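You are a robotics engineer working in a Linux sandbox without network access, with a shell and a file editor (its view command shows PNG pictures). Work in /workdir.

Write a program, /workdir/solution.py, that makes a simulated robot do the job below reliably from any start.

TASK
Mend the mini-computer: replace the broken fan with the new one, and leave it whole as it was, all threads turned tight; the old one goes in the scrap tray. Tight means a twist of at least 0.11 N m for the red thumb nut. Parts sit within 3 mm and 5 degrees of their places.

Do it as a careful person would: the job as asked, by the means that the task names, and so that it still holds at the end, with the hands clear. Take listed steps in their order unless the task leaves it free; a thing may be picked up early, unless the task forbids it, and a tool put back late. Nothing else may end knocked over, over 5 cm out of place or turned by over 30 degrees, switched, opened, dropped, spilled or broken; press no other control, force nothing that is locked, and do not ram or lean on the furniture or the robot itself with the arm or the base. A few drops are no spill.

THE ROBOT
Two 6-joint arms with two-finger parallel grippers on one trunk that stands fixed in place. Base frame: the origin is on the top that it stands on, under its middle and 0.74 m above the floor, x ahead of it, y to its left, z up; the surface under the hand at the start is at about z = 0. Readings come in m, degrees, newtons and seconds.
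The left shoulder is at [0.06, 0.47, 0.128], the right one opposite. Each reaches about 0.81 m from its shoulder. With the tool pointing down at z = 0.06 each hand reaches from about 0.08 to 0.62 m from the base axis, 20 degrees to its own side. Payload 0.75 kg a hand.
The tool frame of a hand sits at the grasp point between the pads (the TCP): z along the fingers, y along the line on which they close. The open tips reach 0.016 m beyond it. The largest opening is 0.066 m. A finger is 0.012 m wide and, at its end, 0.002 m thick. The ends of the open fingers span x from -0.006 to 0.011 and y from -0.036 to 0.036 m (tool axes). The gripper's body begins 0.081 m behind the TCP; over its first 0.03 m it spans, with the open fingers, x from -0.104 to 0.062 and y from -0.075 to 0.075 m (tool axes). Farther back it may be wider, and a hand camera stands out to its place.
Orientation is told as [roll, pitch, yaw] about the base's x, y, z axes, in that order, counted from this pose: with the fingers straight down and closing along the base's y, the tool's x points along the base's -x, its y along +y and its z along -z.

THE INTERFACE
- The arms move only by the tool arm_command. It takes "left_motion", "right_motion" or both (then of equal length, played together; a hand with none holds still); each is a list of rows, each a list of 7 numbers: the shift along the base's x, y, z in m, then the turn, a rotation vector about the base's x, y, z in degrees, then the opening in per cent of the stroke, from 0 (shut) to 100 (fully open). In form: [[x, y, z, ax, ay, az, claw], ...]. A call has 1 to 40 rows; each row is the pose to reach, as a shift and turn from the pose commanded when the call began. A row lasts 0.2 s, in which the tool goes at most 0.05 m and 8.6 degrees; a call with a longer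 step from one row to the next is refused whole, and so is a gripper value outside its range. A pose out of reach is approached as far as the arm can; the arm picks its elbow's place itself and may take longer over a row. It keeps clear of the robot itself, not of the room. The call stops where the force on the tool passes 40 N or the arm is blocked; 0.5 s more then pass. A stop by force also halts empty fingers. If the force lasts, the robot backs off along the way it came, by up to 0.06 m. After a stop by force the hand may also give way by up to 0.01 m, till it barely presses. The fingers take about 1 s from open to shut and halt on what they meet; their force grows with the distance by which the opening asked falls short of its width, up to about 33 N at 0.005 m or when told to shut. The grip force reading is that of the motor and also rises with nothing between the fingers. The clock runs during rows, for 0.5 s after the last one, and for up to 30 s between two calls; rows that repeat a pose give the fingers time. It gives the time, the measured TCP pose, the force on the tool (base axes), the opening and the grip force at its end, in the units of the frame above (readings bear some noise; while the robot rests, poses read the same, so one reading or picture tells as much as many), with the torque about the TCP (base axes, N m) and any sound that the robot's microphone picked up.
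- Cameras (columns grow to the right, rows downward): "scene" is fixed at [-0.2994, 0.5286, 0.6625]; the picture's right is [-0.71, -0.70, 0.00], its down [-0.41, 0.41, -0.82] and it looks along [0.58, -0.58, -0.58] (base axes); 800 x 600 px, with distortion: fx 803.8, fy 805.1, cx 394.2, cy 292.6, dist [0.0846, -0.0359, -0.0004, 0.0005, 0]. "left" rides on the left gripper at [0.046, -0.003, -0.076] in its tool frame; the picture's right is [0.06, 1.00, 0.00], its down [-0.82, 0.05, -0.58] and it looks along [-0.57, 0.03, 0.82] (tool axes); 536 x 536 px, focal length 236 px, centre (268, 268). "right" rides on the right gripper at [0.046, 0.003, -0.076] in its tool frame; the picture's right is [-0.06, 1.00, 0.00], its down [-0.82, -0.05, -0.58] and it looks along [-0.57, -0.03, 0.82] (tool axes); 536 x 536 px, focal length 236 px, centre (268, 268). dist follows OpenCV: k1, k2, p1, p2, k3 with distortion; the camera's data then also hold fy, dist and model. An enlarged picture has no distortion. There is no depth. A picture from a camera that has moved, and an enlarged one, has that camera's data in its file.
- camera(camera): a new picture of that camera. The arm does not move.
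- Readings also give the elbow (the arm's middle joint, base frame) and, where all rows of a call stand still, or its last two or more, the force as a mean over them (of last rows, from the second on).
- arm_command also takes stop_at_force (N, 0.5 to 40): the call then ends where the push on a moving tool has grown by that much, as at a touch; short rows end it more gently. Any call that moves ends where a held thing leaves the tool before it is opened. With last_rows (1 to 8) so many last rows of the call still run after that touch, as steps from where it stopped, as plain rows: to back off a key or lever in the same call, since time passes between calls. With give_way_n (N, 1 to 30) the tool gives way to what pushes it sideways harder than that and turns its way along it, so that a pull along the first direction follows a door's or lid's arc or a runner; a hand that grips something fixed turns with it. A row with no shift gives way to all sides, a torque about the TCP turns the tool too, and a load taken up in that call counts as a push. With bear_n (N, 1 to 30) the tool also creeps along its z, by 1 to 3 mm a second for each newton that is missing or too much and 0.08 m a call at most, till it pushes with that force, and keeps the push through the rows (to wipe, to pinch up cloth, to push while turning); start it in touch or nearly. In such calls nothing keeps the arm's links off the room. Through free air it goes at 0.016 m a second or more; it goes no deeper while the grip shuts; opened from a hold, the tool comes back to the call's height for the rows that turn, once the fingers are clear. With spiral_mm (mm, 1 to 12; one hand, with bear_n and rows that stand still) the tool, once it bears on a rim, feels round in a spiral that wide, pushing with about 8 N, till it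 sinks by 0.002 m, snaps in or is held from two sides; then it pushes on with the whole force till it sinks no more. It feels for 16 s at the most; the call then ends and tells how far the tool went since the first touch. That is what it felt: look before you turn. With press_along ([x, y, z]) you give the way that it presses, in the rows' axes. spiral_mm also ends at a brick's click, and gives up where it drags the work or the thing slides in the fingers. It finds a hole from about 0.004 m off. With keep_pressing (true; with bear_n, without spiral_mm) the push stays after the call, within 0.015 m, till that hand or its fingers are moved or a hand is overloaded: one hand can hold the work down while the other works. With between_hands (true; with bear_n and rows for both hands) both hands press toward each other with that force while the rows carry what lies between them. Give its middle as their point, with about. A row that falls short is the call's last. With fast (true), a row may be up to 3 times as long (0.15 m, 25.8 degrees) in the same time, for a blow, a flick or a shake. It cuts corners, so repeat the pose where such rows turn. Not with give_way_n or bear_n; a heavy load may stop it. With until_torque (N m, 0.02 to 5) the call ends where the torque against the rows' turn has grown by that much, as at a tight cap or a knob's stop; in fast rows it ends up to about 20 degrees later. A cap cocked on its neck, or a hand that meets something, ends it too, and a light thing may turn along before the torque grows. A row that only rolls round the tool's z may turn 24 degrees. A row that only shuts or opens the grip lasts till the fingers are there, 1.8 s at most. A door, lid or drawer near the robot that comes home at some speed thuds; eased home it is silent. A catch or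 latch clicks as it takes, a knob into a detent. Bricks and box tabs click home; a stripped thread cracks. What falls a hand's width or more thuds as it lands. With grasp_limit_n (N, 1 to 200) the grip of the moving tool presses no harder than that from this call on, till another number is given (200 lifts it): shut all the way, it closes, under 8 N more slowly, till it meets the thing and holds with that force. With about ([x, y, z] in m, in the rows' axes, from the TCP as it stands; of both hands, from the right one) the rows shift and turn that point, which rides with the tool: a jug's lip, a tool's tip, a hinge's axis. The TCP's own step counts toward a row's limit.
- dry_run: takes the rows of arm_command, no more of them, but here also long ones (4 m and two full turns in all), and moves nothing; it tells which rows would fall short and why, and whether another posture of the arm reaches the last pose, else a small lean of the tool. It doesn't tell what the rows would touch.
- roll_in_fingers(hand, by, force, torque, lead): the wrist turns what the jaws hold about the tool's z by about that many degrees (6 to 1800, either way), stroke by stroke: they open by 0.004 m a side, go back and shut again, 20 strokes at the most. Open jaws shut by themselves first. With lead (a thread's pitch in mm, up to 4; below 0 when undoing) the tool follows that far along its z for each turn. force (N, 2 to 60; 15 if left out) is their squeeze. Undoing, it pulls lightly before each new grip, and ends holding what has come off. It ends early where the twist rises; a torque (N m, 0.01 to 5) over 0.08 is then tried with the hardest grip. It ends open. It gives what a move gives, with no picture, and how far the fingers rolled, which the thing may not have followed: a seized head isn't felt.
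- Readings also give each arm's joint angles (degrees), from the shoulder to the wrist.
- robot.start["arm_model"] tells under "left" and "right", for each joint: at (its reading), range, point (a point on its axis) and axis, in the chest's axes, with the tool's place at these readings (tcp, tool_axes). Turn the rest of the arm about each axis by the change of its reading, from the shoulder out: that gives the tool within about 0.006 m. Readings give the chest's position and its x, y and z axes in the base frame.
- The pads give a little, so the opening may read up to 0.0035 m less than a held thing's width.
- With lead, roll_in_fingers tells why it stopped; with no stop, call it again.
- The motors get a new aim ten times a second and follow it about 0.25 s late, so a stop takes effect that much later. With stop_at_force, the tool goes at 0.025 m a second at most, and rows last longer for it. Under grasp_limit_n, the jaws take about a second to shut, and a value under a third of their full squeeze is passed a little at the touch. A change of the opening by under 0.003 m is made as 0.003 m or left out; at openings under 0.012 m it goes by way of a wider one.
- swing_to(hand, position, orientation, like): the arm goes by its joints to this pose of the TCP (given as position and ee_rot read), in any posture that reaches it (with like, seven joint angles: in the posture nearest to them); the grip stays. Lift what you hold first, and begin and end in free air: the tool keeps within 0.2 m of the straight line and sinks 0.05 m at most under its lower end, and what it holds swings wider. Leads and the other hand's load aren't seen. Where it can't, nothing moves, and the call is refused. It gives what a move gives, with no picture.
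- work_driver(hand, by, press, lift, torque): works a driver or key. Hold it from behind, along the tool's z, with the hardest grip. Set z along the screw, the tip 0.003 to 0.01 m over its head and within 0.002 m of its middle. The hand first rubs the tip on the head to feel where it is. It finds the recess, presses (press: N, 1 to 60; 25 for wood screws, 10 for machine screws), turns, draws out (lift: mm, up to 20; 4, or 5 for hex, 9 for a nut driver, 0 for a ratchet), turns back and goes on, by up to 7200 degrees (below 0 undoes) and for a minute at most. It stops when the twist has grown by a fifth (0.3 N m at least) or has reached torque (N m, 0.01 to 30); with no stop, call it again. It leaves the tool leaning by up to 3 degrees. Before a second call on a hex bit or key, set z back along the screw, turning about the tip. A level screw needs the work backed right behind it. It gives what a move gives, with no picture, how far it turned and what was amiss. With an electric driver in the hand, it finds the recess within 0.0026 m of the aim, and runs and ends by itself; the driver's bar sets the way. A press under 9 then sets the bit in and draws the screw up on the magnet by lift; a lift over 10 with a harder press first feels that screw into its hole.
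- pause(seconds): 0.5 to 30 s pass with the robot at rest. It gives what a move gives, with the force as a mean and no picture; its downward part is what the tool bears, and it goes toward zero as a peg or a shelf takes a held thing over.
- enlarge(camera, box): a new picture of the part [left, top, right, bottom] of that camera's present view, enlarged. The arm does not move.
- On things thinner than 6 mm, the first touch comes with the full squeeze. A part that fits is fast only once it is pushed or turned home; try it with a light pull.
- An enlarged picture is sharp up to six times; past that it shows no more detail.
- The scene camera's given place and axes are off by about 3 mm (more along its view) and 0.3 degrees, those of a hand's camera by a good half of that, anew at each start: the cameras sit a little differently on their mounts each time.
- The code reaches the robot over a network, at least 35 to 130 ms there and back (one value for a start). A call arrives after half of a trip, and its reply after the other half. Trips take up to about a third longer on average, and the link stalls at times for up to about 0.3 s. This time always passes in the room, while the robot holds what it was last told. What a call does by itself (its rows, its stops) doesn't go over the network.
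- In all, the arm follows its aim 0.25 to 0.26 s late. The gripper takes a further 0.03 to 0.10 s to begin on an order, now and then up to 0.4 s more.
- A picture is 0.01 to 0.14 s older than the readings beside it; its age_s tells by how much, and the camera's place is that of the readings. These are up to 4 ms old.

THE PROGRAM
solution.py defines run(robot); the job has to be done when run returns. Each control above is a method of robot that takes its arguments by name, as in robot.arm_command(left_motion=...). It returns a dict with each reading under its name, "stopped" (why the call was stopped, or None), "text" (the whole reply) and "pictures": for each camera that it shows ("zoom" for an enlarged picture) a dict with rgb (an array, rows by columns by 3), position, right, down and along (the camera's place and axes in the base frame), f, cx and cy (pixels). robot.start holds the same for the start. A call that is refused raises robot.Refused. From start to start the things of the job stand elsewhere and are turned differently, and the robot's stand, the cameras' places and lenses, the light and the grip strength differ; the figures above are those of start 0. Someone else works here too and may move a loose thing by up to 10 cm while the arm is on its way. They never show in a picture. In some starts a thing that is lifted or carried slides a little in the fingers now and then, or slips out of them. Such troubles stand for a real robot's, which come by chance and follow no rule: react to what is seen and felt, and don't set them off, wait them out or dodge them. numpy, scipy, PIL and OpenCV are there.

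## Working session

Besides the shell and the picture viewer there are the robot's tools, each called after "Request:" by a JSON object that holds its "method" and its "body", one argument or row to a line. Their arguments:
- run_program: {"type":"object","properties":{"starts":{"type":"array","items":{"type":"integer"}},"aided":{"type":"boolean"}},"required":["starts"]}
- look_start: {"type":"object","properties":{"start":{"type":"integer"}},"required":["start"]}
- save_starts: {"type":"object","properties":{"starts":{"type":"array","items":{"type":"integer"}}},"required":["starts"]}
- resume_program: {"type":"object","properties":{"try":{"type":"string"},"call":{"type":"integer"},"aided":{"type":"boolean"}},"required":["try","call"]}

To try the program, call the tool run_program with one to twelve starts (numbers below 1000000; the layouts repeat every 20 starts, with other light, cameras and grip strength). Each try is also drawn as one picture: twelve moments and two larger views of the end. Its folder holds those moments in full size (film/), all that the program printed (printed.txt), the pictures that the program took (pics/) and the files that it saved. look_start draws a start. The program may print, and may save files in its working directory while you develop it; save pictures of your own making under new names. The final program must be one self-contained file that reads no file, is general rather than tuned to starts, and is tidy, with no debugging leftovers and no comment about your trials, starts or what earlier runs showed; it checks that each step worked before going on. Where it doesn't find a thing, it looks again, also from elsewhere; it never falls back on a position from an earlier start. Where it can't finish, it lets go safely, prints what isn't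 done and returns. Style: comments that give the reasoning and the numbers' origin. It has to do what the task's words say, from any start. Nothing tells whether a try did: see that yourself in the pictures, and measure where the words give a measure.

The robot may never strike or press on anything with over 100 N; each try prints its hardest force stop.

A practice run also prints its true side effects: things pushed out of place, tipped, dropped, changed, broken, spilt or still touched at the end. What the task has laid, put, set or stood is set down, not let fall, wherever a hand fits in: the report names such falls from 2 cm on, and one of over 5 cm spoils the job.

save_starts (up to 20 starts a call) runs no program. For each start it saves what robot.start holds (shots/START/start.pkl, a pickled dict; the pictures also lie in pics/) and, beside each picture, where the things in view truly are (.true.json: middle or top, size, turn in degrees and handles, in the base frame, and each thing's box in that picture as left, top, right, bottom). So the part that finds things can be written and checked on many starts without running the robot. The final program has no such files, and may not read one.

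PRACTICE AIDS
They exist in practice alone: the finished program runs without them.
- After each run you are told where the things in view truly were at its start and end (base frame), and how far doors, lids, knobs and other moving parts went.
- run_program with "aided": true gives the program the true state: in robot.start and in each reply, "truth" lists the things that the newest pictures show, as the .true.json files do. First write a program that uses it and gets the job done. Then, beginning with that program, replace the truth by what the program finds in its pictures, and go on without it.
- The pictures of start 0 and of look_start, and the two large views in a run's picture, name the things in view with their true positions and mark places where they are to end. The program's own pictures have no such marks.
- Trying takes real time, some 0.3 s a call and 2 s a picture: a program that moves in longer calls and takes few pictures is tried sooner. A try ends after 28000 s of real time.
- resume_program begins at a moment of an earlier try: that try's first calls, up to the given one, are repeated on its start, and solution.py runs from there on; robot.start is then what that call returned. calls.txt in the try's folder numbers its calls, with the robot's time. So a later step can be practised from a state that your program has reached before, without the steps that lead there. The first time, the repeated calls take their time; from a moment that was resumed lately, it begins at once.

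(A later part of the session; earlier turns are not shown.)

```bash
cd /workdir; ls; ls src dev; wc -l src/*; cat dev/build.py
```

```text
__pycache__
dev
pics
runs
shots
solution.py
src
start0
w
dev:
acc.py
alias.py
base0.py
bench.py
build.py
exp_drop.py
exp_elbow.py
exp_flip.py
exp_spiral.py
exp_tight.py
fit0.py
fits.py
hook.py
kin0.py
lib0.py
log.py
mont.py
refit.py
sub.py
util.py
x0.py

src:
10_geo.py
20_vision.py
25_shapes.py
30_kin.py
40_arm.py
45_eye.py
50_bench.py
55_look.py
60_handling.py
70_job.py
    97 src/10_geo.py
   368 src/20_vision.py
   193 src/25_shapes.py
    49 src/30_kin.py
   154 src/40_arm.py
   206 src/45_eye.py
   275 src/50_bench.py
   243 src/55_look.py
   294 src/60_handling.py
   281 src/70_job.py
  2160 total
"""build.py [extra files...]: concatenates src into solution.py, then the extras"""
import glob,sys
s=''.join(open(f).read() for f in sorted(glob.glob('/workdir/src/*.py')))
for f in sys.argv[1:]: s+='\n'+open(f).read()
open('/workdir/solution.py','w').write(s);compile(s,'solution.py','exec');print(len(s.split('\n')),'lines')
```

```bash
cd /workdir; cat src/70_job.py
```

```text
# ---------------------------------------------------------------- the job

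# One stroke of the wrist on a nut, in degrees.
STROKE_TURN = 160
# The task asks for 0.11 N m; the roll joint's friction makes the reading unsure by 0.04 N m.
TIGHT = 0.15


class Repair(Handling):
    def __init__(self, robot):
        super().__init__(robot)
        self.case_was_at = None

    def look_around(self):
        self.survey()
        # The arm with more bare bench round it takes the case apart, as it has room for the parts.
        self.arms.sort(key=lambda arm: -self.bare[cells_from(arm) < 0.5].sum())
        self.case_was_at = self.case.pose

    def bring_case_within_reach(self):
        """Slide the closed case a little, if the arms can't work on it where it stands."""
        if self.arms[0].reaches(self.case.pose, 0.005) and all(self.arm_for(
                self.case.pose @ nut.seat) for nut in self.nuts):
            return
        self.survey()
        here, yaw = self.case.pose[:3, 3], yaw_of(self.case.pose)
        spare, way = self.spare_room(self.case, yaw), norm(CELLS - here, axis=-1)
        # The strokes on the nuts shift the case by up to 15 mm, which has to leave it within reach.
        beyond = np.max([np.min([cells_from(arm, apply(spun(yaw), nut.seat[:3, 3] * [1, 1, 0]))
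                                 for arm in self.arms], 0) for nut in self.nuts], 0) - (REACH - 0.02)
        cost = way + 10 * np.maximum(beyond, 0) + np.min([
            0.1 * i + 10 * np.maximum(cells_from(arm) - (REACH - 0.025), 0) for i, arm in enumerate(self.arms)], 0)
        for share in (1, 0.7, 0.4):
            cost[at_cells(spare, here + share * (CELLS - here)) <= min(at_cells(spare, here), 0) - CELL] = np.inf
        if way.ravel()[cost.argmin()] > 0.01:
            self.slide_case(flat(*CELLS.reshape(-1, 3)[cost.argmin()], yaw))

    def over_nut(self, nut, yaw):
        return pose(nut.pose[:3, 3]) @ nut.grasp(yaw)

    def stroke_yaw(self, arm, nut):
        """The tool's yaw in the middle of the least awkward stroke."""
        def cost(yaw):
            q = arm.solve(self.over_nut(nut, yaw))
            if q is None or abs(q[5]) > ROLL - 10 - STROKE_TURN / 2:
                return np.inf
            return sum(self.awkwardness(arm, self.over_nut(nut, yaw + STROKE_TURN * share), nut)
                       for share in (-0.5, -0.25, 0, 0.25, 0.5))

        return min(range(0, 360, 20), key=cost)

    def height_of(self, nut):
        """A nut's height over the lid, as reckoned from the turns so far."""
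        return nut.local[2, 3] - nut.seat[2, 3] + THREAD

    def centre_on(self, arm, nut, yaw):
        """Put the roll axis on the nut's, or each stroke would drag the case about.
        Gives the nut's height over the lid as seen."""
        fit = locate(arm.view(CLOSE_UP), NUT_SHAPE, nut.pose, [2 * MM, 2 * MM, 2 * MM, 0.1, 0.1, 0.1])
        if fit.match < NUT_SHAPE.least:
            self.give_up_on(arm, nut)
        self.shift_case(fit.pose[:3, 3] - nut.pose[:3, 3])
        arm.settle(self.over_nut(nut, yaw), 1.2 * MM, 0, 1.8 * MM)
        return fit.pose[2, 3] - nut.seat[2, 3] + THREAD

    def turn_nut(self, arm, nut, angle, **options):
        """Grip a nut and turn it. Gives how far the hand turned, and whether the twist stopped it."""
        self.shut_on(arm, nut)
        before, gripped_at = arm.joints[5], arm.tool[2, 3]
        reply = arm.roll(angle, **options)
        turned = np.sign(angle) * abs(arm.joints[5] - before)
        nut.local = raised(nut.seat, np.clip(self.height_of(nut) + PITCH * turned / 360, 0, THREAD) - THREAD)
        if arm.tool[2, 3] > gripped_at + 2 * MM and self.height_of(nut) > THREAD - 1.5 * MM:
            # The stud stands only 3 mm into a loose nut, so it would fall off if it were let go now.
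            self.lift(arm, nut)
            raise Mishap("a loose nut rose with the hand")
        return turned, "torque" in (reply["stopped"] or "")

    def turn_back(self, arm, nut, turned):
        arm.set_fingers(nut.width + 12 * MM)
        arm.roll(-turned)

    def arm_for_nut(self, nut):
        arm = self.arm_for(self.case.pose @ nut.seat)
        if not arm:
            raise Mishap("a nut is out of reach")
        return arm

    def come_over_nut(self, arm, nut, side):
        """Bring a hand over a nut on its stud, at one end of its stroke. Gives the tool's yaw."""
        yaw = self.stroke_yaw(arm, nut) + side * STROKE_TURN / 2
        self.approach(arm, nut, lambda: inv(nut.pose) @ self.over_nut(nut, yaw))
        arm.settle(raised(self.over_nut(nut, yaw), 0.014), 2 * MM, height=3 * MM)
        arm.go(self.over_nut(nut, yaw), step=0.01)
        return yaw

    def unscrew(self, nut):
        self.survey()
        arm = self.arm_for_nut(nut)
        spot = self.spot(nut, arm, arm)
        if spot is None:
            raise Mishap("there is no room for a nut")
        yaw = self.come_over_nut(arm, nut, -1)
        leads = []
        # Once the nut is at the top of its thread, half a turn more makes sure that it is off.
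        for _ in range(30):
            # Its height as seen may be 1.5 mm off throughout, so only the change tells that it follows.
            leads.append(self.centre_on(arm, nut, yaw) - self.height_of(nut))
            behind = np.mean(leads[:3]) - np.mean(leads[-3:])
            at_top = self.height_of(nut) > THREAD - 1e-6
            if at_top and behind > 1.5 * MM:
                nut.local, at_top, leads = raised(nut.seat, -behind), False, []
            self.turn_nut(arm, nut, STROKE_TURN)
            if at_top:
                self.lift(arm, nut)
                self.set_down(arm, self.lying_at(nut, spot))
                return
            self.turn_back(arm, nut, STROKE_TURN)
        raise Mishap("a nut doesn't come off")

    def remove(self, part):
        """Take a part off the case and lay it on the bench."""
        if part.on and self.lid.on:
            self.bring_case_within_reach()
        if part.on and part in self.nuts:
            self.unscrew(part)
        else:
            self.put_aside(part)

    def scrap(self, fan):
        def goals():
            return self.turned(fan, raised(self.tray.pose, TRAY_FLOOR))

        arm = self.make_ready(fan, goals()[0], False)
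        self.take(arm, fan, goals(), bool(fan.on))
        goal = self.easiest(arm, fan, inv(arm.grip), goals())[1]
        self.travel(arm, raised(goal, 0.05) @ inv(arm.grip))
        self.look(arm, self.tray, 8 * MM)
        self.set_down(arm, goals())
        if apart(fan.pose, self.tray.pose) > 0.025:
            raise Missing(fan, "doesn't lie in the tray")
        fan.lay(inv(self.tray.pose) @ fan.pose, self.tray)

    def fetch(self, part):
        """Get a part into a hand that reaches its seat, once that is seen to be ready for it."""
        arm = self.make_ready(part, self.case.pose @ part.seat, True)
        goals = self.turned(part, self.case.pose @ part.seat)
        grasp = self.best_grasp(arm, part, goals, True)[1]
        self.clear_for(arm)
        arm.set_fingers(STROKE)
        view = self.overlook(arm, self.easiest(arm, part, grasp, goals)[1] @ grasp)
        under = {self.duct: self.new_fan, self.lid: self.duct}.get(part)
        if under:
            self.check_seat(under, arm.view(box_round(view, under.pose[:3, 3], 0.05)))
        self.take(arm, part, self.turned(part, self.case.pose @ part.seat), True)
        return arm

    def fit(self, part):
        """Put a part in its place in the case, and see that it lies there."""
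        if part.on:
            self.put_aside(part)
        arm = self.fetch(part)
        self.link.heard = ""
        T = self.enter(arm)
        if part is self.new_fan:
            # A push fit goes home under 30 N at the most, and is heard to snap.
            for depth in range(6, 31, 3):
                if "snap" in self.link.heard or arm.value("ft_force")[2] > 30:
                    break
                arm.go(raised(T, -depth * MM), free=False)
            part.fast = "snap" in self.link.heard
        part.lay(part.seat, self.case)
        self.let_go(arm)
        self.check_seat(part, arm.view() if part is self.lid else self.look(arm, self.case))
        if part is self.new_fan and not part.fast:
            raise Mishap("the new fan didn't snap in")

    def screw_on(self, nut):
        self.bring_case_within_reach()
        if not nut.on:
            arm = self.fetch(nut)
            self.enter(arm)
            nut.lay(nut.seat, self.case)
            self.let_go(arm)
        arm = self.arm_for_nut(nut)
        yaw, stops, leads = self.come_over_nut(arm, nut, 1), 0, []
        for stroke in range(30):
            height = self.centre_on(arm, nut, yaw)
            leads.append(height - self.height_of(nut))
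            if stroke > 8 and self.height_of(nut) + np.mean(leads[-3:]) - np.mean(leads[:3]) > THREAD - 1.5 * MM:
                nut.local = nut.seat
                arm.go(raised(arm.tool, 0.03))
                self.unscrew(nut)
                raise Mishap("a nut didn't catch its thread")
            # A stop comes 0.25 s late and the twist grows by 0.005 N m a degree, so the last turn is slow.
            low = min(height, self.height_of(nut)) < 0.8 * PITCH
            angle, pace = (STROKE_TURN / 2, 4) if low else (STROKE_TURN, 23)
            turned, tight = self.turn_nut(arm, nut, -angle, pace=pace, until_torque=TIGHT)
            # It counts as tight when it is down on the lid and has stood the twist in two grips running.
            stops = stops + 1 if tight and height < 1.5 * MM else 0
            if stops == 2:
                nut.fast = True
                self.let_go(arm)
                return
            self.turn_back(arm, nut, turned)
        raise Mishap("a nut doesn't get tight")

    def open_steps(self):
        """The steps that are left to do, as far as is known, by name."""
        if self.case_was_at is None:
            return [("the whole repair", self.look_around)]
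        steps, named = [], dict(zip(self.nuts, ("first nut", "second nut")))
        for part in (*self.nuts, self.lid, self.duct):
            if not self.new_fan.fast and (part.on or part.askew and self.old_fan.on is self.case):
                steps.append((f"taking off the {named.get(part, part.name)}", partial(self.remove, part)))
        if self.old_fan.on is not self.tray:
            steps.append(("scrapping the broken fan", partial(self.scrap, self.old_fan)))
        for part in (self.new_fan, self.duct, self.lid):
            if not (self.new_fan.fast and part.on):
                steps.append((f"fitting the {part.name}", partial(self.fit, part)))
        for nut in self.nuts:
            if not nut.fast:
                steps.append((f"tightening the {named[nut]}", partial(self.screw_on, nut)))
        # The task lets a thing end up to 50 mm and 30 degrees from where it was; half is allowed here.
        strayed = gap(self.case_was_at, self.case.pose)
        if norm(strayed[:2]) > 0.025 or abs(strayed[5]) > 15:
            steps.append(("sliding the case back", partial(self.slide_case, self.case_was_at)))
        return steps

    def empty_hand(self, arm):
        """Set down what a hand carries, or let go of what it grips."""
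        if arm.load:
            spot = self.spot(arm.load, arm, arm)
            if spot is None:
                raise Mishap(f"there is no room for the {arm.load.name}")
            self.set_down(arm, self.lying_at(arm.load, spot))
        elif arm.tool[2, 3] < 0.12:
            # Where there is no room to draw back, the hand can still rise.
            with suppress(Mishap):
                self.let_go(arm)

    def recover(self):
        for arm in self.arms:
            self.empty_hand(arm)
        self.survey()

    def withdraw(self, arm):
        """Leave with an empty hand. A load that finds no place is lowered where it is till it rests."""
        with suppress(Mishap, self.link.robot.Refused):
            if arm.load:
                self.empty_hand(arm)
        with suppress(Mishap, self.link.robot.Refused):
            if arm.load:
                height = (arm.tool @ arm.grip)[2, 3]
                arm.lower(raised(arm.tool, -height), height, 5 * MM)
        with suppress(Mishap, self.link.robot.Refused):
            if arm.opening == 0:
                self.let_go(arm)
        with suppress(Mishap, self.link.robot.Refused):
            self.go_home(arm)


def run(robot):
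    repair, mishaps, shaken = Repair(robot), 0, False
    for _ in range(80):
        steps = repair.open_steps()
        if not steps or mishaps > 14:
            break
        name, step = ("clearing up", repair.recover) if shaken else steps[0]
        try:
            step()
            shaken = False
        except (Mishap, robot.Refused) as mishap:
            print(f"While {name}: {mishap}.")
            mishaps, shaken = mishaps + 1, True
    for arm in repair.arms:
        repair.withdraw(arm)
    left = [name for name, _ in repair.open_steps()]
    print("Not done: " + ", ".join(left) + "." if left else "The fan is replaced.")
```

```bash
cd /workdir; cat src/50_bench.py
```

```text
# ---------------------------------------------------------------- the things

class Missing(Mishap):
    """A thing isn't where it was thought to be."""

    def __init__(self, thing, what="isn't where it was"):
        super().__init__(f"the {thing.name} {what}")
        thing.lost = True


class Thing:
    """A thing that lies on the bench, or on another thing with which it then moves. It is askew
    when it lies at a slant or on something where it doesn't belong."""

    def __init__(self, name, shape):
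        self.name, self.shape = name, shape
        # Till it is found, it counts as lying off the bench.
        self.lay(pose((2, 0, 0)))
        self.lost, self.was_seen, self.searches = True, False, 0

    @property
    def pose(self):
        return self.on.pose @ self.local if self.on else self.local

    def lay(self, local, on=None, askew=False):
        self.local, self.on, self.askew = local, on, askew
        self.lost, self.was_seen = False, True

    def seen_at(self, T):
        if self.on:
            self.on.seen_at(T @ inv(self.local))
        else:
            self.lay(T)

    def relief(self, points, margin):
        """Its height at these points, or 0 beside it. It is taken as wider by margin."""
        T, blocks = self.pose, self.shape.blocks
        if self.askew:
            cloud = apply(T, self.shape.cloud)
            low, high = cloud.min(0), cloud.max(0)
            T, blocks = pose((low + high) / 2 * [1, 1, 0]), np.array([[0, 0, *(high - low)[:2] / 2, high[2]]])
        off = abs(apply(inv(T), points)[..., None, :2] - blocks[:, :2])
        return ((off < blocks[:, 2:4] + margin).all(-1) * (T[2, 3] + blocks[:, 4])).max(-1)


class Part(Thing):
    """A thing that is taken. Sizes are given in mm.

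    shapes tell how it looks: the first when it lies level, the others when it has fallen.
    holds give the width between the pads, the finger tips' height and how far off its middle it can
    be taken; the last is for when it lies upside down. entry is how far over its seat it first
    meets the case, and thread how far it is screwed down from that seat."""

    def __init__(self, name, shapes, holds, seat, entry, thread=0.0):
        self.shapes, self.holds = shapes, np.array(holds) * MM
        super().__init__(name, shapes[0])
        self.seat, self.entry, self.thread = pose(np.array(seat) * MM), entry * MM, thread
        # Whether it was found to be snapped in or screwed tight.
        self.fast = False
        # The tool poses in which it couldn't be taken since it was last in a hand.
        self.failures = []

    def lay(self, local, on=None, askew=False):
        super().lay(local, on, askew)
        self.flipped = tilt_of(local) > 120
        # A nut that stands upright looks the same wherever that is.
        self.shape = self.shapes[1 if askew and (self.shape.period or tilt_of(local) > 15) else 0]
        self.width, self.tips, self.play = self.holds[-1 if self.flipped else 0]

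    @property
    def opening(self):
        """The fingers' opening on their way to it; there is less room round a fallen part."""
        return min(self.width + (12 if self.askew else 18) * MM, STROKE)

    def grounded(self, T):
        """The pose, turned as T, in which it touches the ground with its middle over the origin."""
        body = apply(T, self.shape.body)
        return pose(-np.r_[body.mean(0)[:2], body[:, 2].min()]) @ T

    def grasp(self, yaw, lean=0, aside=0):
        """The tool's pose in the part's frame, leaning about the line on which the fingers close.
        The pads' middle is 2.5 mm from the TCP, but a nut that is turned has to sit on the roll axis.
        Leaning fingers stay higher, to clear the ground, and reach past a nut's widest place."""
        ahead = 2.5 * MM if self.shape.period or lean else 0.3 * MM
        sin = np.sin(np.radians(lean))
        past, rise = (0, 2.5 * MM) if self.shape.period else (3.5 * MM, 4 * MM)
        face = raised(UPSIDE_DOWN, self.shape.top) if self.flipped else np.eye(4)
        return (face @ flat(0, 0, self.tips + rise * abs(sin), yaw)
                @ pose((aside - past * sin, 0, 0), (0, lean, 0)) @ FINGERS_DOWN @ pose((-ahead, 0, -TIPS)))

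    def grasps(self, square):
        """The grasps with their costs, the plainest first. The hand's camera looks along the
        fingers at 27 degrees, so it would lose sight of the part at a greater negative lean."""
        # With its corner toward the hand's camera, the lid leaves two sides of the case in view.
        yaws = np.arange(0, 360, 90 if self.shape.period else 45) + 45 * (self.shape is LID_SHAPE)
        leans = [0] if square else [0, 15, -15, 30, -30, 42, 55, 70, 85]
        asides = {0} if square else {0, self.play, -self.play}
        return sorted(((abs(lean) / 45 + abs(aside) / 0.02, self.grasp(yaw, lean, aside))
                       for yaw in yaws for lean in leans for aside in asides), key=lambda pair: pair[0])


# ---------------------------------------------------------------- the bench, and getting about on it

# The bench top in front of the robot, as a grid of cells.
CELL = 5 * MM
CELLS = np.mgrid[-20:150, -125:126, 0:1][..., 0].transpose(1, 2, 0) * CELL
# An awkwardness that rules a pose out.
IMPOSSIBLE = 15
# With the TCP this high, the hand clears all that stands within its reach.
CRUISE = 0.19


def at_cells(grid, points):
    i = np.round((points[..., :2] - CELLS[0, 0, :2]) / CELL).astype(int)
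    return grid[np.clip(i[..., 0], 0, grid.shape[0] - 1), np.clip(i[..., 1], 0, grid.shape[1] - 1)]


def depth_in(area):
    """How far each cell lies inside an area of cells; it is negative outside."""
    inside, outside = (cv2.distanceTransform(np.uint8(cells), cv2.DIST_L2, 5) for cells in (area, ~area))
    return (inside - outside) * CELL


def cells_from(arm, offset=0):
    return norm(CELLS + offset - arm.shoulder[:3, 3], axis=-1)


class Bench:
    """Where the things are, where there is room, and how a hand gets from place to place."""

    def __init__(self, robot):
        self.link = Link(robot)
        self.arms = [Arm(self.link, side) for side in ("left", "right")]
        self.case, self.tray = Thing("case", CASE_SHAPE), Thing("scrap tray", TRAY_SHAPE)
        # The lid is taken by the round boss in its middle, and the duct by the ring on its square foot.
        self.lid = Part("lid", [LID_SHAPE] * 2, [(56, 6.5, 0)], (0, 0, 42), 11)
        self.duct = Part("air duct", [DUCT_SHAPE, FALLEN_DUCT_SHAPE], [(47.4, 8, 0), (55, 7, 12)], (0, 0, 32), 4)
        # The finger tips stay 7 mm up a fan, since its seat in the case has a rim.
        fan = [(50, 7, 12), (50, 5, 12)], (0, 0, 24), 3.5
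        self.old_fan = Part("broken fan", OLD_FAN_SHAPES, *fan)
        self.new_fan = Part("new fan", NEW_FAN_SHAPES, *fan)
        # A nut's seat is where it rests loose on its thread's start.
        self.nuts = [Part("thumb nut", [NUT_SHAPE, *FALLEN_NUT_SHAPES], [(17.5, 2.5, 0)],
                          (*stud, 50), 3, THREAD) for stud in STUDS]
        for part in (self.lid, self.duct, self.old_fan):
            part.lay(part.seat, self.case)
        for nut in self.nuts:
            nut.lay(raised(nut.seat, -THREAD), self.case)
        self.things = [self.case, self.tray, self.lid, self.duct, self.old_fan, self.new_fan, *self.nuts]
        # The cells that were bare at the last survey, and those that were ever seen bare.
        self.bare, self.ever_bare = np.zeros((2, *CELLS.shape[:2]), bool)
        # How deep each cell lies within what is neither bare nor part of the job.
        self.strange = np.ones(CELLS.shape[:2])

    def ground(self, points, margin, but=None):
        """The height of the known things at these points, without one and what lies on it."""
        loads = [arm.load for arm in self.arms]
        return np.max([thing.relief(points, margin) for thing in self.things
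                       if thing not in loads and not (but and but in (thing, thing.on))], axis=0)

    def clutter(self, points):
        """The height that other things may have at these points. Only their footprint is known, so
        they are taken to rise steeply from 25 mm outside it to the height of a standing leaflet."""
        return np.clip(2.5 * (at_cells(self.strange, points) + 0.025), 0, 0.27)

    def spare_room(self, thing, yaw):
        """For each cell, the room that would be left round a thing put there at this yaw."""
        own_place = (thing.relief(CELLS, 0.025) > 0) & (self.ground(CELLS, 0.025, thing) == 0)
        # The trunk stands at the origin, and a hand needs room beside it.
        free = (self.bare | own_place) & (self.ground(CELLS, 0, thing) == 0) & (norm(CELLS, axis=-1) > 0.085)
        under = np.mgrid[-1:1:5j, -1:1:5j, 0:1].reshape(3, -1).T * thing.shape.body.max(0)
        return at_cells(depth_in(free), CELLS[:, :, None] + apply(spun(yaw), under)).min(-1) - 0.012

    def spot(self, part, giver, taker):
        """A free place near a part, where giver can set it down and taker work on it, or None."""
        yaw, small = yaw_of(self.case.pose), part is not self.lid
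        spare = self.spare_room(part, yaw)
        # The fingers stand out beyond a small part, by up to 28 mm.
        cost = (norm(CELLS - part.pose[:3, 3] * [1, 1, 0], axis=-1)
                - 3 * np.minimum(spare, 0.025 + 0.016 * small) - small * 20 * np.minimum(spare, 0.016))
        cost[spare <= 0] = np.inf
        # A hand that leans gets farther, but what is seated in the case has to be taken squarely.
        for arm, farthest in ((giver, REACH + 0.07 * (not part.on)), (taker, REACH - 0.01)):
            reach = cells_from(arm)
            cost += 2 * np.maximum(reach - 0.48, 0) + 20 * np.maximum(reach - REACH + 0.028, 0)
            cost[(reach < 0.24) | (reach > farthest)] = np.inf
        if giver is taker is self.arms[0]:
            # What both arms reach stays free for handing things over.
            cost += 2 * np.maximum(REACH + part.shape.radius + 0.03 - cells_from(self.arms[1]), 0)
        return flat(*CELLS.reshape(-1, 3)[cost.argmin()], yaw) if cost.min() < np.inf else None

    def awkwardness(self, arm, T, part, limit=IMPOSSIBLE):
        """How much a tool pose, with the fingers open round a part, crowds the things about it and
        the arm's own limits. Up to about 1 it is comfortable; from limit on it isn't worked out."""
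        fingers, hand = apply(T, finger_points(part.opening)), apply(T, HAND_POINTS)
        links = np.linspace(arm.shoulder[:3, 3], drawn_back(T, WRIST)[:3, 3], 25)
        # The arm has to keep clear of the trunk, which rises from the origin.
        cost = ((tilt_of(T @ FINGERS_DOWN) / 45) ** 2 + (max(arm.stretch(T) - 0.572, 0) / 0.015) ** 2
                + max(0, *((self.clutter(at) - at[:, 2]).max() for at in (fingers, hand))) / 0.04
                + max(0.06 - norm(hand[:, :2], axis=1).min(), 0) / 0.01
                + max(0.065 - norm(links[:, :2], axis=1).min(), 0) / 0.002
                + 6 * any(norm(gap(T, bar) / np.repeat([0.06, 20], 3)) < 1 for bar in arm.barred))
        if cost < limit:
            cost += max((self.ground(hand, 0.02, part) - hand[:, 2]).max() + 0.01, 0) / 0.003
        for margin, weight in ((0, 3), (2 * MM, 1.5), (5 * MM, 0.5)):
            if cost < limit:
                depth = (self.ground(fingers, margin, part) - fingers[:, 2]).max()
                cost += weight * np.clip(depth / (4 * MM), 0, 1.5)
        q = arm.solve(T) if cost < limit else None
        if q is None or abs(q[5]) > ROLL - 5:
            return np.inf
        # A joint near the end of its use leaves no room to draw back, or swings far for a small move.
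        strain = max(q[2] - 150, 0) / 4 + max(abs(q[3]) - 100, 0) / 15 + max(35 - q[4], 0) / 5
        # An upper arm that leans far back puts the elbow out beyond the bench, where there may be a wall.
        strain += max(-28 - q[1], 0) / 3
        return cost + 0.3 * (q[5] / ROLL) ** 2 + strain ** 2

    def in_sight(self, arm, T, part):
        """Whether a hand's camera sees a part's middle past the other things on its way to T."""
        line = np.linspace(apply(part.pose, part.shape.body.mean(0)), (drawn_back(T, 0.03) @ arm.mount)[:3, 3], 25)
        return (self.ground(line[2:], 2 * MM, part) < line[2:, 2]).all()

    def safe_height(self, arm, T):
        """How high the TCP has to go to T, so that the hand and its load pass 14 mm over all."""
        points = [finger_points(arm.value("grip_width")), HAND_POINTS]
        points = np.vstack(points + ([apply(arm.grip, arm.load.shape.cloud)] if arm.load else []))
        height = 0.0
        for tool in arm.path(T):
            at = apply(tool, points)
            under = np.maximum(self.ground(at, 0.03), self.clutter(at))
            height = min(max(height, tool[2, 3] + (under - at[:, 2]).max() + 0.014), CRUISE)
        # The TCP dips on the way if a leaning hand swings through the upright.
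        return height + max(0, *(height - tool[2, 3] for tool in arm.path(T, height)))

    def travel(self, arm, T):
        """Take the tool to T over the things on the way, but no higher than they call for."""
        here = arm.tool
        if apart(here, T) > 0.015 or norm(gap(here, T)[3:]) > 10:
            low = self.safe_height(arm, T)
            if here[2, 3] < low:
                arm.go(raised(here, low - here[2, 3]))
            arm.get_in_step()
            if max(here[2, 3], T[2, 3]) > CRUISE + 0.02:
                # The long way from or to home is kept high from end to end.
                end = arm.within(here if T is arm.home else T, 0.48)
                arm.go(raised(end, CRUISE - end[2, 3]))
            arm.recall_error(T)
            if T[2, 3] < low:
                arm.go(raised(T, low - T[2, 3]))
        arm.go(T)

    def go_home(self, arm):
        if arm.joints[2] < 16 and arm.tool[2, 3] > 0.15:
            arm.bend_elbow()
        if norm(gap(arm.tool, arm.home)[:3]) > 0.03:
            self.travel(arm, arm.home)

    def clear_for(self, arm):
        """Only one arm works at a time; the other waits at home."""
        for other in self.arms:
            if other is not arm:
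                self.go_home(other)

    def arm_for(self, *places):
        """The first arm that reaches all these places with its fingers straight down, or None."""
        for margin in (0.025, 0):
            for arm in self.arms:
                if all(arm.reaches(T, margin) for T in places):
                    return arm
        return None

    def nearest_arm(self, T):
        return min(self.arms, key=lambda arm: apart(arm.shoulder, T))
```

```bash
cd /workdir; cat src/60_handling.py
```

```text
# ---------------------------------------------------------------- taking and placing parts

# How far to the side, in the tool's frame, the lid is held to look past it at the case.
PEEK = 0.05
# The parts go in from about 1.2 mm off. If two tries fail, the aim itself is off, and is varied by that much.
NUDGES = np.array([(0, 0, 0), (0, 0, 0), (1, 0, 0), (-1, 0, 0), (0, 1, 0), (0, -1, 0)]) * 1.2 * MM


class Handling(Sight):
    """Takes parts and sets them down."""

    def turned(self, part, T):
        """The poses in which a part may lie at T. The lid and the duct keep the way they face."""
        step = 360 if part in (self.lid, self.duct) else part.shape.period or 15
        return [T @ spun(yaw) for yaw in range(0, 360, step)]

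    def lying_at(self, part, spot):
        """The ways to set a part down at a spot, the best first. So near the bench a hand can turn
        by only about 100 degrees. A part that is far from level may therefore have to be let go at
        a slant from which it tips on to its foot, or on to its side, to be taken again."""
        yaws = (0, 90, -90, 180) if part is self.lid else (0, 45, -45, 90, -90, 135, -135, 180)
        slants, goals = (20, 112) if part in self.nuts else (20, 45, 68) + (90,) * (part is not self.duct), []
        for slant in [0] + [slant for slant in slants if slant < tilt_of(part.pose) - 10]:
            for spin in range(0, 360, 360 if not slant else 90 if part.shape.period else 45):
                T = part.grounded(pose(turn=(slant, 0, 0)) @ spun(spin))
                goals += [spot @ spun(yaw) @ T for yaw in yaws]
        return goals

    def fuss(self, part, goal):
        """The cost of the work that is left if a part is set down at goal."""
        turn = abs(wrap(yaw_of(goal) - yaw_of(self.case.pose))) * (part in (self.lid, self.duct))
        return tilt_of(goal) / 20 + turn / 180

    def easiest(self, arm, part, grasp, goals, limit=IMPOSSIBLE):
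        """The least cost with which this grasp sets a part down at one of the goals, and that goal."""
        best = limit, goals[0]
        for goal in goals:
            cost, T = self.fuss(part, goal), goal @ grasp
            if part is self.lid and goal[2, 3] > 0.04 and not part.on:
                cost += (max(arm.stretch(raised(T, 0.025) @ pose((-PEEK, 0, 0))) - 0.58, 0) / 0.005) ** 2
            if part in self.nuts and goal[2, 3] > 0.04:
                # Only the grille tells the height at a corner of the lid, so the camera has to be on that side.
                cost += 8 * (1 - (inv(T) @ self.case.pose)[0, 3] / norm(part.seat[:2, 3]))
            cost += self.awkwardness(arm, T, part, best[0] - cost)
            if cost < best[0]:
                best = cost, goal
        return best

    def best_grasp(self, arm, part, goals, square):
        """The least cost of taking a part to one of the goals, and the grasp for it."""
        best = IMPOSSIBLE, None
        for cost, grasp in part.grasps(square):
            if part.askew:
                cost += 3 * sum(norm(gap(T, part.pose @ grasp)[3:]) < 35 for T in part.failures)
            if cost < best[0]:
                cost += self.awkwardness(arm, part.pose @ grasp, part, best[0] - cost)
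            if cost < best[0] and not part.on:
                cost += 4 * (not self.in_sight(arm, part.pose @ grasp, part))
            if cost < best[0]:
                limit = best[0] - cost
                rest = self.easiest(arm, part, grasp, goals, limit)[0]
                if rest < limit:
                    best = cost + rest, grasp
        return best

    def choose(self, part, goals_of, square):
        """The least cost of taking a part to a goal, and the arm for it. goals_of holds each arm's goals."""
        return min(((self.best_grasp(arm, part, goals, square)[0] + 0.5 * self.arms.index(arm), arm)
                    for arm, goals in goals_of.items()), key=lambda pair: pair[0], default=(np.inf, None))

    def approach(self, arm, part, grasp_for):
        """Bring the open fingers over a part till it is seen where it was expected."""
        self.clear_for(arm)
        arm.set_fingers(part.opening)
        for _ in range(4):
            grasp = grasp_for()
            if grasp is None:
                break
            expected = part.pose @ grasp
            if part.on is self.case:
                self.overlook(arm, expected)
            else:
                self.travel(arm, drawn_back(expected, 0.05))
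                self.look(arm, part, 8 * MM)
            change, expected = gap(expected, part.pose @ grasp), part.pose @ grasp
            if norm(change[:3]) < 0.025 and norm(change[3:]) < 12:
                arm.go(drawn_back(expected, 0.02))
                self.look(arm, part, 4 * MM, part if part in self.nuts else None)
                change = gap(expected, part.pose @ grasp)
                if norm(change[:3]) < 0.012 and norm(change[3:]) < 12:
                    return grasp
        raise Mishap(f"the {arm.side} hand can't get at the {part.name}")

    def shut_on(self, arm, part):
        """The pads give, so the opening reads up to 3.5 mm less than the part's width. A fallen
        part may be caught at a wider place."""
        widest = part.holds[:, 0].max() if part.askew else part.width
        if not part.width - 4.5 * MM < arm.set_fingers(0) < widest + 2.5 * MM:
            arm.set_fingers(part.opening)
            raise Missing(part.on or part, "isn't between the fingers")

    def grip(self, arm, part, goals, square):
        grasp = self.approach(arm, part, lambda: self.best_grasp(arm, part, goals, square)[1])
        T = part.pose @ grasp
        arm.settle(drawn_back(T, 0.014), 2 * MM, height=3 * MM)
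        if not part.askew:
            arm.settle(T, 2 * MM)
        elif arm.lower(T, 9 * MM, MM, -T[:3, 2]) > 4 * MM:
            raise Missing(part, "lies where the fingers don't fit")
        arm.relax()
        self.shut_on(arm, part)

    def lift(self, arm, part):
        """Lift a gripped part off, and make sure that the case stays behind."""
        arm.load, arm.grip = part, inv(arm.tool) @ part.pose
        arm.grip[1, 3] = 0
        start, was_on = arm.tool, part.on
        part.lay(part.pose, askew=part.askew)
        part.fast = False
        arm.go(raised(start, 0.008), step=3 * MM, free=False)
        arm.go(raised(start, 0.02), step=0.01)
        view = arm.view()
        if was_on and part is not self.lid:
            mark = self.landmark(self.case)
            stayed, came = (locate(view, mark.shape, raised(mark.pose, dz), [3 * MM, 3 * MM, 3 * MM, 2, 2, 3])
                            for dz in (0, 0.012))
            fit = came if came.match > 1.15 * stayed.match else stayed
            rise = (fit.pose @ inv(mark.pose) @ part.pose - part.pose)[2, 3]
            if rise > 0.011 and fit.match > mark.shape.sure:
                arm.go(start, step=3 * MM, free=False)
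                part.lay(part.seat, self.case)
                self.let_go(arm)
                raise Mishap(f"the {part.name} didn't come off")

    def take(self, arm, part, goals, square):
        try:
            self.grip(arm, part, goals, square)
        except Mishap:
            part.failures = part.failures[-3:] + [arm.tool]
            raise
        part.failures = []
        self.lift(arm, part)

    def let_go(self, arm):
        """Ease the push, open the fingers and draw them back clear of the part. The aim stays a
        little low, for a joint whose sag is misjudged would lift the part again."""
        arm.load = None
        arm.relax(sink=3 * MM)
        if arm.opening == 0:
            arm.set_fingers(arm.value("grip_width") + 16 * MM)
        arm.go(drawn_back(arm.tool, 0.03), step=0.01)

    def set_down(self, arm, goals):
        """Set the load down on the level ground at the easiest of the goals, and let go."""
        part = arm.load
        cost, goal = self.easiest(arm, part, inv(arm.grip), goals)
        if cost >= IMPOSSIBLE:
            # It sits otherwise in the fingers than was planned, so it goes down the way it hangs.
            goals = [goals[0] @ spun(yaw) @ part.grounded(arm.tool @ arm.grip) for yaw in range(0, 360, 30)]
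            cost, goal = self.easiest(arm, part, inv(arm.grip), goals, 2 * IMPOSSIBLE)
            if cost >= 2 * IMPOSSIBLE:
                raise Mishap(f"the {part.name} can't be set down there")
        self.travel(arm, raised(goal, 0.02) @ inv(arm.grip))
        arm.view()
        T = goal @ inv(arm.grip)
        doubt = min(3 * arm.doubt(T, 0, 0)[2], 9 * MM)
        arm.go(raised(T, doubt + 4 * MM), step=0.01)
        if arm.lower(T, doubt + MM, doubt + 9 * MM) > 13 * MM:
            arm.go(raised(T, 0.03))
            self.bare &= norm(CELLS - goal[:3, 3], axis=-1) > part.shape.radius
            raise Mishap(f"something lies where the {part.name} was to go")
        T = arm.tool @ arm.grip
        slanted = tilt_of(goal) > 1
        part.lay(T if slanted else levelled(T, goal[2, 3]), askew=slanted)
        self.let_go(arm)
        if not slanted:
            self.look(arm, part, 4 * MM)
        elif not self.hunt(part):
            raise Missing(part)

    def put_aside(self, part, takers=()):
        """Set a part on a free spot, if possible within reach of one of the takers."""
        self.survey()
        goals_of = {}
        for arm in self.arms:
            taker = arm if arm in takers or not takers or part.flipped else takers[0]
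            for spot in (self.spot(part, arm, taker), self.spot(part, arm, arm)):
                if spot is not None:
                    goals_of.setdefault(arm, self.lying_at(part, spot))
        cost, arm = self.choose(part, goals_of, bool(part.on))
        if cost >= IMPOSSIBLE:
            raise Missing(part.on or part, "lies where no hand can take it")
        self.take(arm, part, goals_of[arm], bool(part.on))
        self.set_down(arm, goals_of[arm])

    def make_ready(self, part, goal, seated):
        """Move a part till one arm can take it straight to the goal, and give that arm. If it is
        to be seated there, it has to lie flat and be taken squarely."""
        takers = [arm for arm in self.arms if arm.reaches(goal)] or [self.nearest_arm(goal)]
        for tries in range(5):
            if not (seated and part.askew):
                goals_of = {arm: self.turned(part, goal) for arm in (takers if seated else self.arms)}
                cost, arm = self.choose(part, goals_of, seated or bool(part.on))
                # The more often it couldn't be taken where it lies, the sooner it is moved first.
                if cost < (IMPOSSIBLE if tries else 5 - 2 * len(part.failures)):
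                    return arm
            self.put_aside(part, takers)
        raise Mishap(f"the {part.name} can't be taken to its place")

    def shift_case(self, by):
        self.case.local = pose(by * [1, 1, 0]) @ self.case.local

    def slide_case(self, goal):
        """Slide the case by the boss on its lid; it is too heavy for a hand to lift."""
        goals = [goal @ self.lid.seat]
        cost, arm = self.choose(self.lid, {arm: goals for arm in self.arms}, False)
        if cost >= IMPOSSIBLE:
            raise Mishap("the case is out of reach")
        self.grip(arm, self.lid, goals, False)
        held, lead = inv(self.case.pose) @ arm.tool, np.zeros(6)
        for _ in range(4):
            # The drag holds the soft arm back, so the aim leads by what is still missing.
            arm.go(moved(goal @ held, lead), step=5 * MM, free=False)
            short = gap(arm.tool, goal @ held) * [1, 1, 0, 0, 0, 1]
            lead += short
            if norm(short[:2]) < 3 * MM and abs(short[5]) < 3:
                break
        self.case.seen_at(levelled(arm.tool @ inv(held), 0))
        self.let_go(arm)
        self.look(arm, self.case, 4 * MM)

    def aim(self, arm, tool_at):
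        """Measure where the load's seat is from close by. tool_at gives the tool's pose that puts
        the load some height over the seat."""
        part = arm.load
        if part is self.lid:
            # The lid hides the case. It is looked past from two places to one side, and what the
            # distance does to the result is reckoned back to no distance.
            seen = []
            for aside, shift in ((PEEK, 5 * MM), (PEEK / 2, 1.5 * MM)):
                self.travel(arm, tool_at(part.entry + 4 * MM) @ pose((-aside, 0, 0)))
                self.look(arm, self.case, shift)
                seen.append(self.case.pose[:3, 3])
            self.shift_case(seen[1] - seen[0])
        elif part in self.nuts:
            # The lid has play on the studs, so the stud itself is sought, just above the held nut.
            self.look(arm, self.case, 4 * MM)
            arm.settle(tool_at(0.032), 2 * MM, height=2 * MM)
            stud, view = raised(self.case.pose @ part.seat, -THREAD), arm.view(CLOSE_UP)
            fit, sure = max(((locate(view, shape, stud, [MM, MM, 0.1 * MM, 0.1, 0.1, 0.1]), shape.sure)
                             for shape in STUD_SHAPES), key=lambda pair: pair[0].worth() / pair[1] ** 2)
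            if fit.shown > 0.4:
                if fit.match < 0.6 * sure:
                    raise Missing(self.case)
                self.shift_case(fit.pose[:3, 3] - stud[:3, 3])
        else:
            arm.settle(tool_at(part.entry + 6 * MM), 2 * MM, height=2 * MM)
            self.look(arm, self.case)
        if not arm.grip_seen:
            raise Mishap(f"the {part.name} sits badly in the fingers")

    def height_over_seat(self, arm):
        """How far the load is over its seat, by a picture that shows both. Depth is what one
        picture tells worst, so the grip as it was measured before counts half."""
        before = arm.grip
        if arm.load is not self.lid:
            self.look(arm, self.case)
        return (inv(self.case.pose @ arm.load.seat) @ arm.tool @ (before + arm.grip) / 2)[2, 3]

    def enter(self, arm):
        """Lower the load into its seat in the case. Gives the tool's pose with the load seated."""
        part = arm.load
        goals = self.turned(part, self.case.pose @ part.seat)
        seat = inv(self.case.pose) @ self.easiest(arm, part, inv(arm.grip), goals)[1]

        def tool_at(height):
            return raised(self.case.pose @ seat, height) @ inv(arm.grip)

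        if part is not self.lid:
            self.travel(arm, tool_at(0.032 if part in self.nuts else 0.04))
            self.look(arm, self.case, 6 * MM)
        for nudge in NUDGES:
            self.aim(arm, tool_at)
            self.shift_case(nudge)
            arm.go(tool_at(part.entry + 8 * MM), step=0.01)
            arm.settle(tool_at(part.entry + 2 * MM), 0.6 * MM, part.shape.radius, 1.5 * MM)
            arm.lower(tool_at(0), part.entry - MM, 5 * MM)
            self.shift_case(-nudge)
            if -3 * MM < self.height_over_seat(arm) < 0.6 * part.entry:
                return tool_at(0)
            arm.go(tool_at(part.entry + 6 * MM), step=3 * MM, free=False)
        raise Mishap(f"the {part.name} doesn't go into its place")
```

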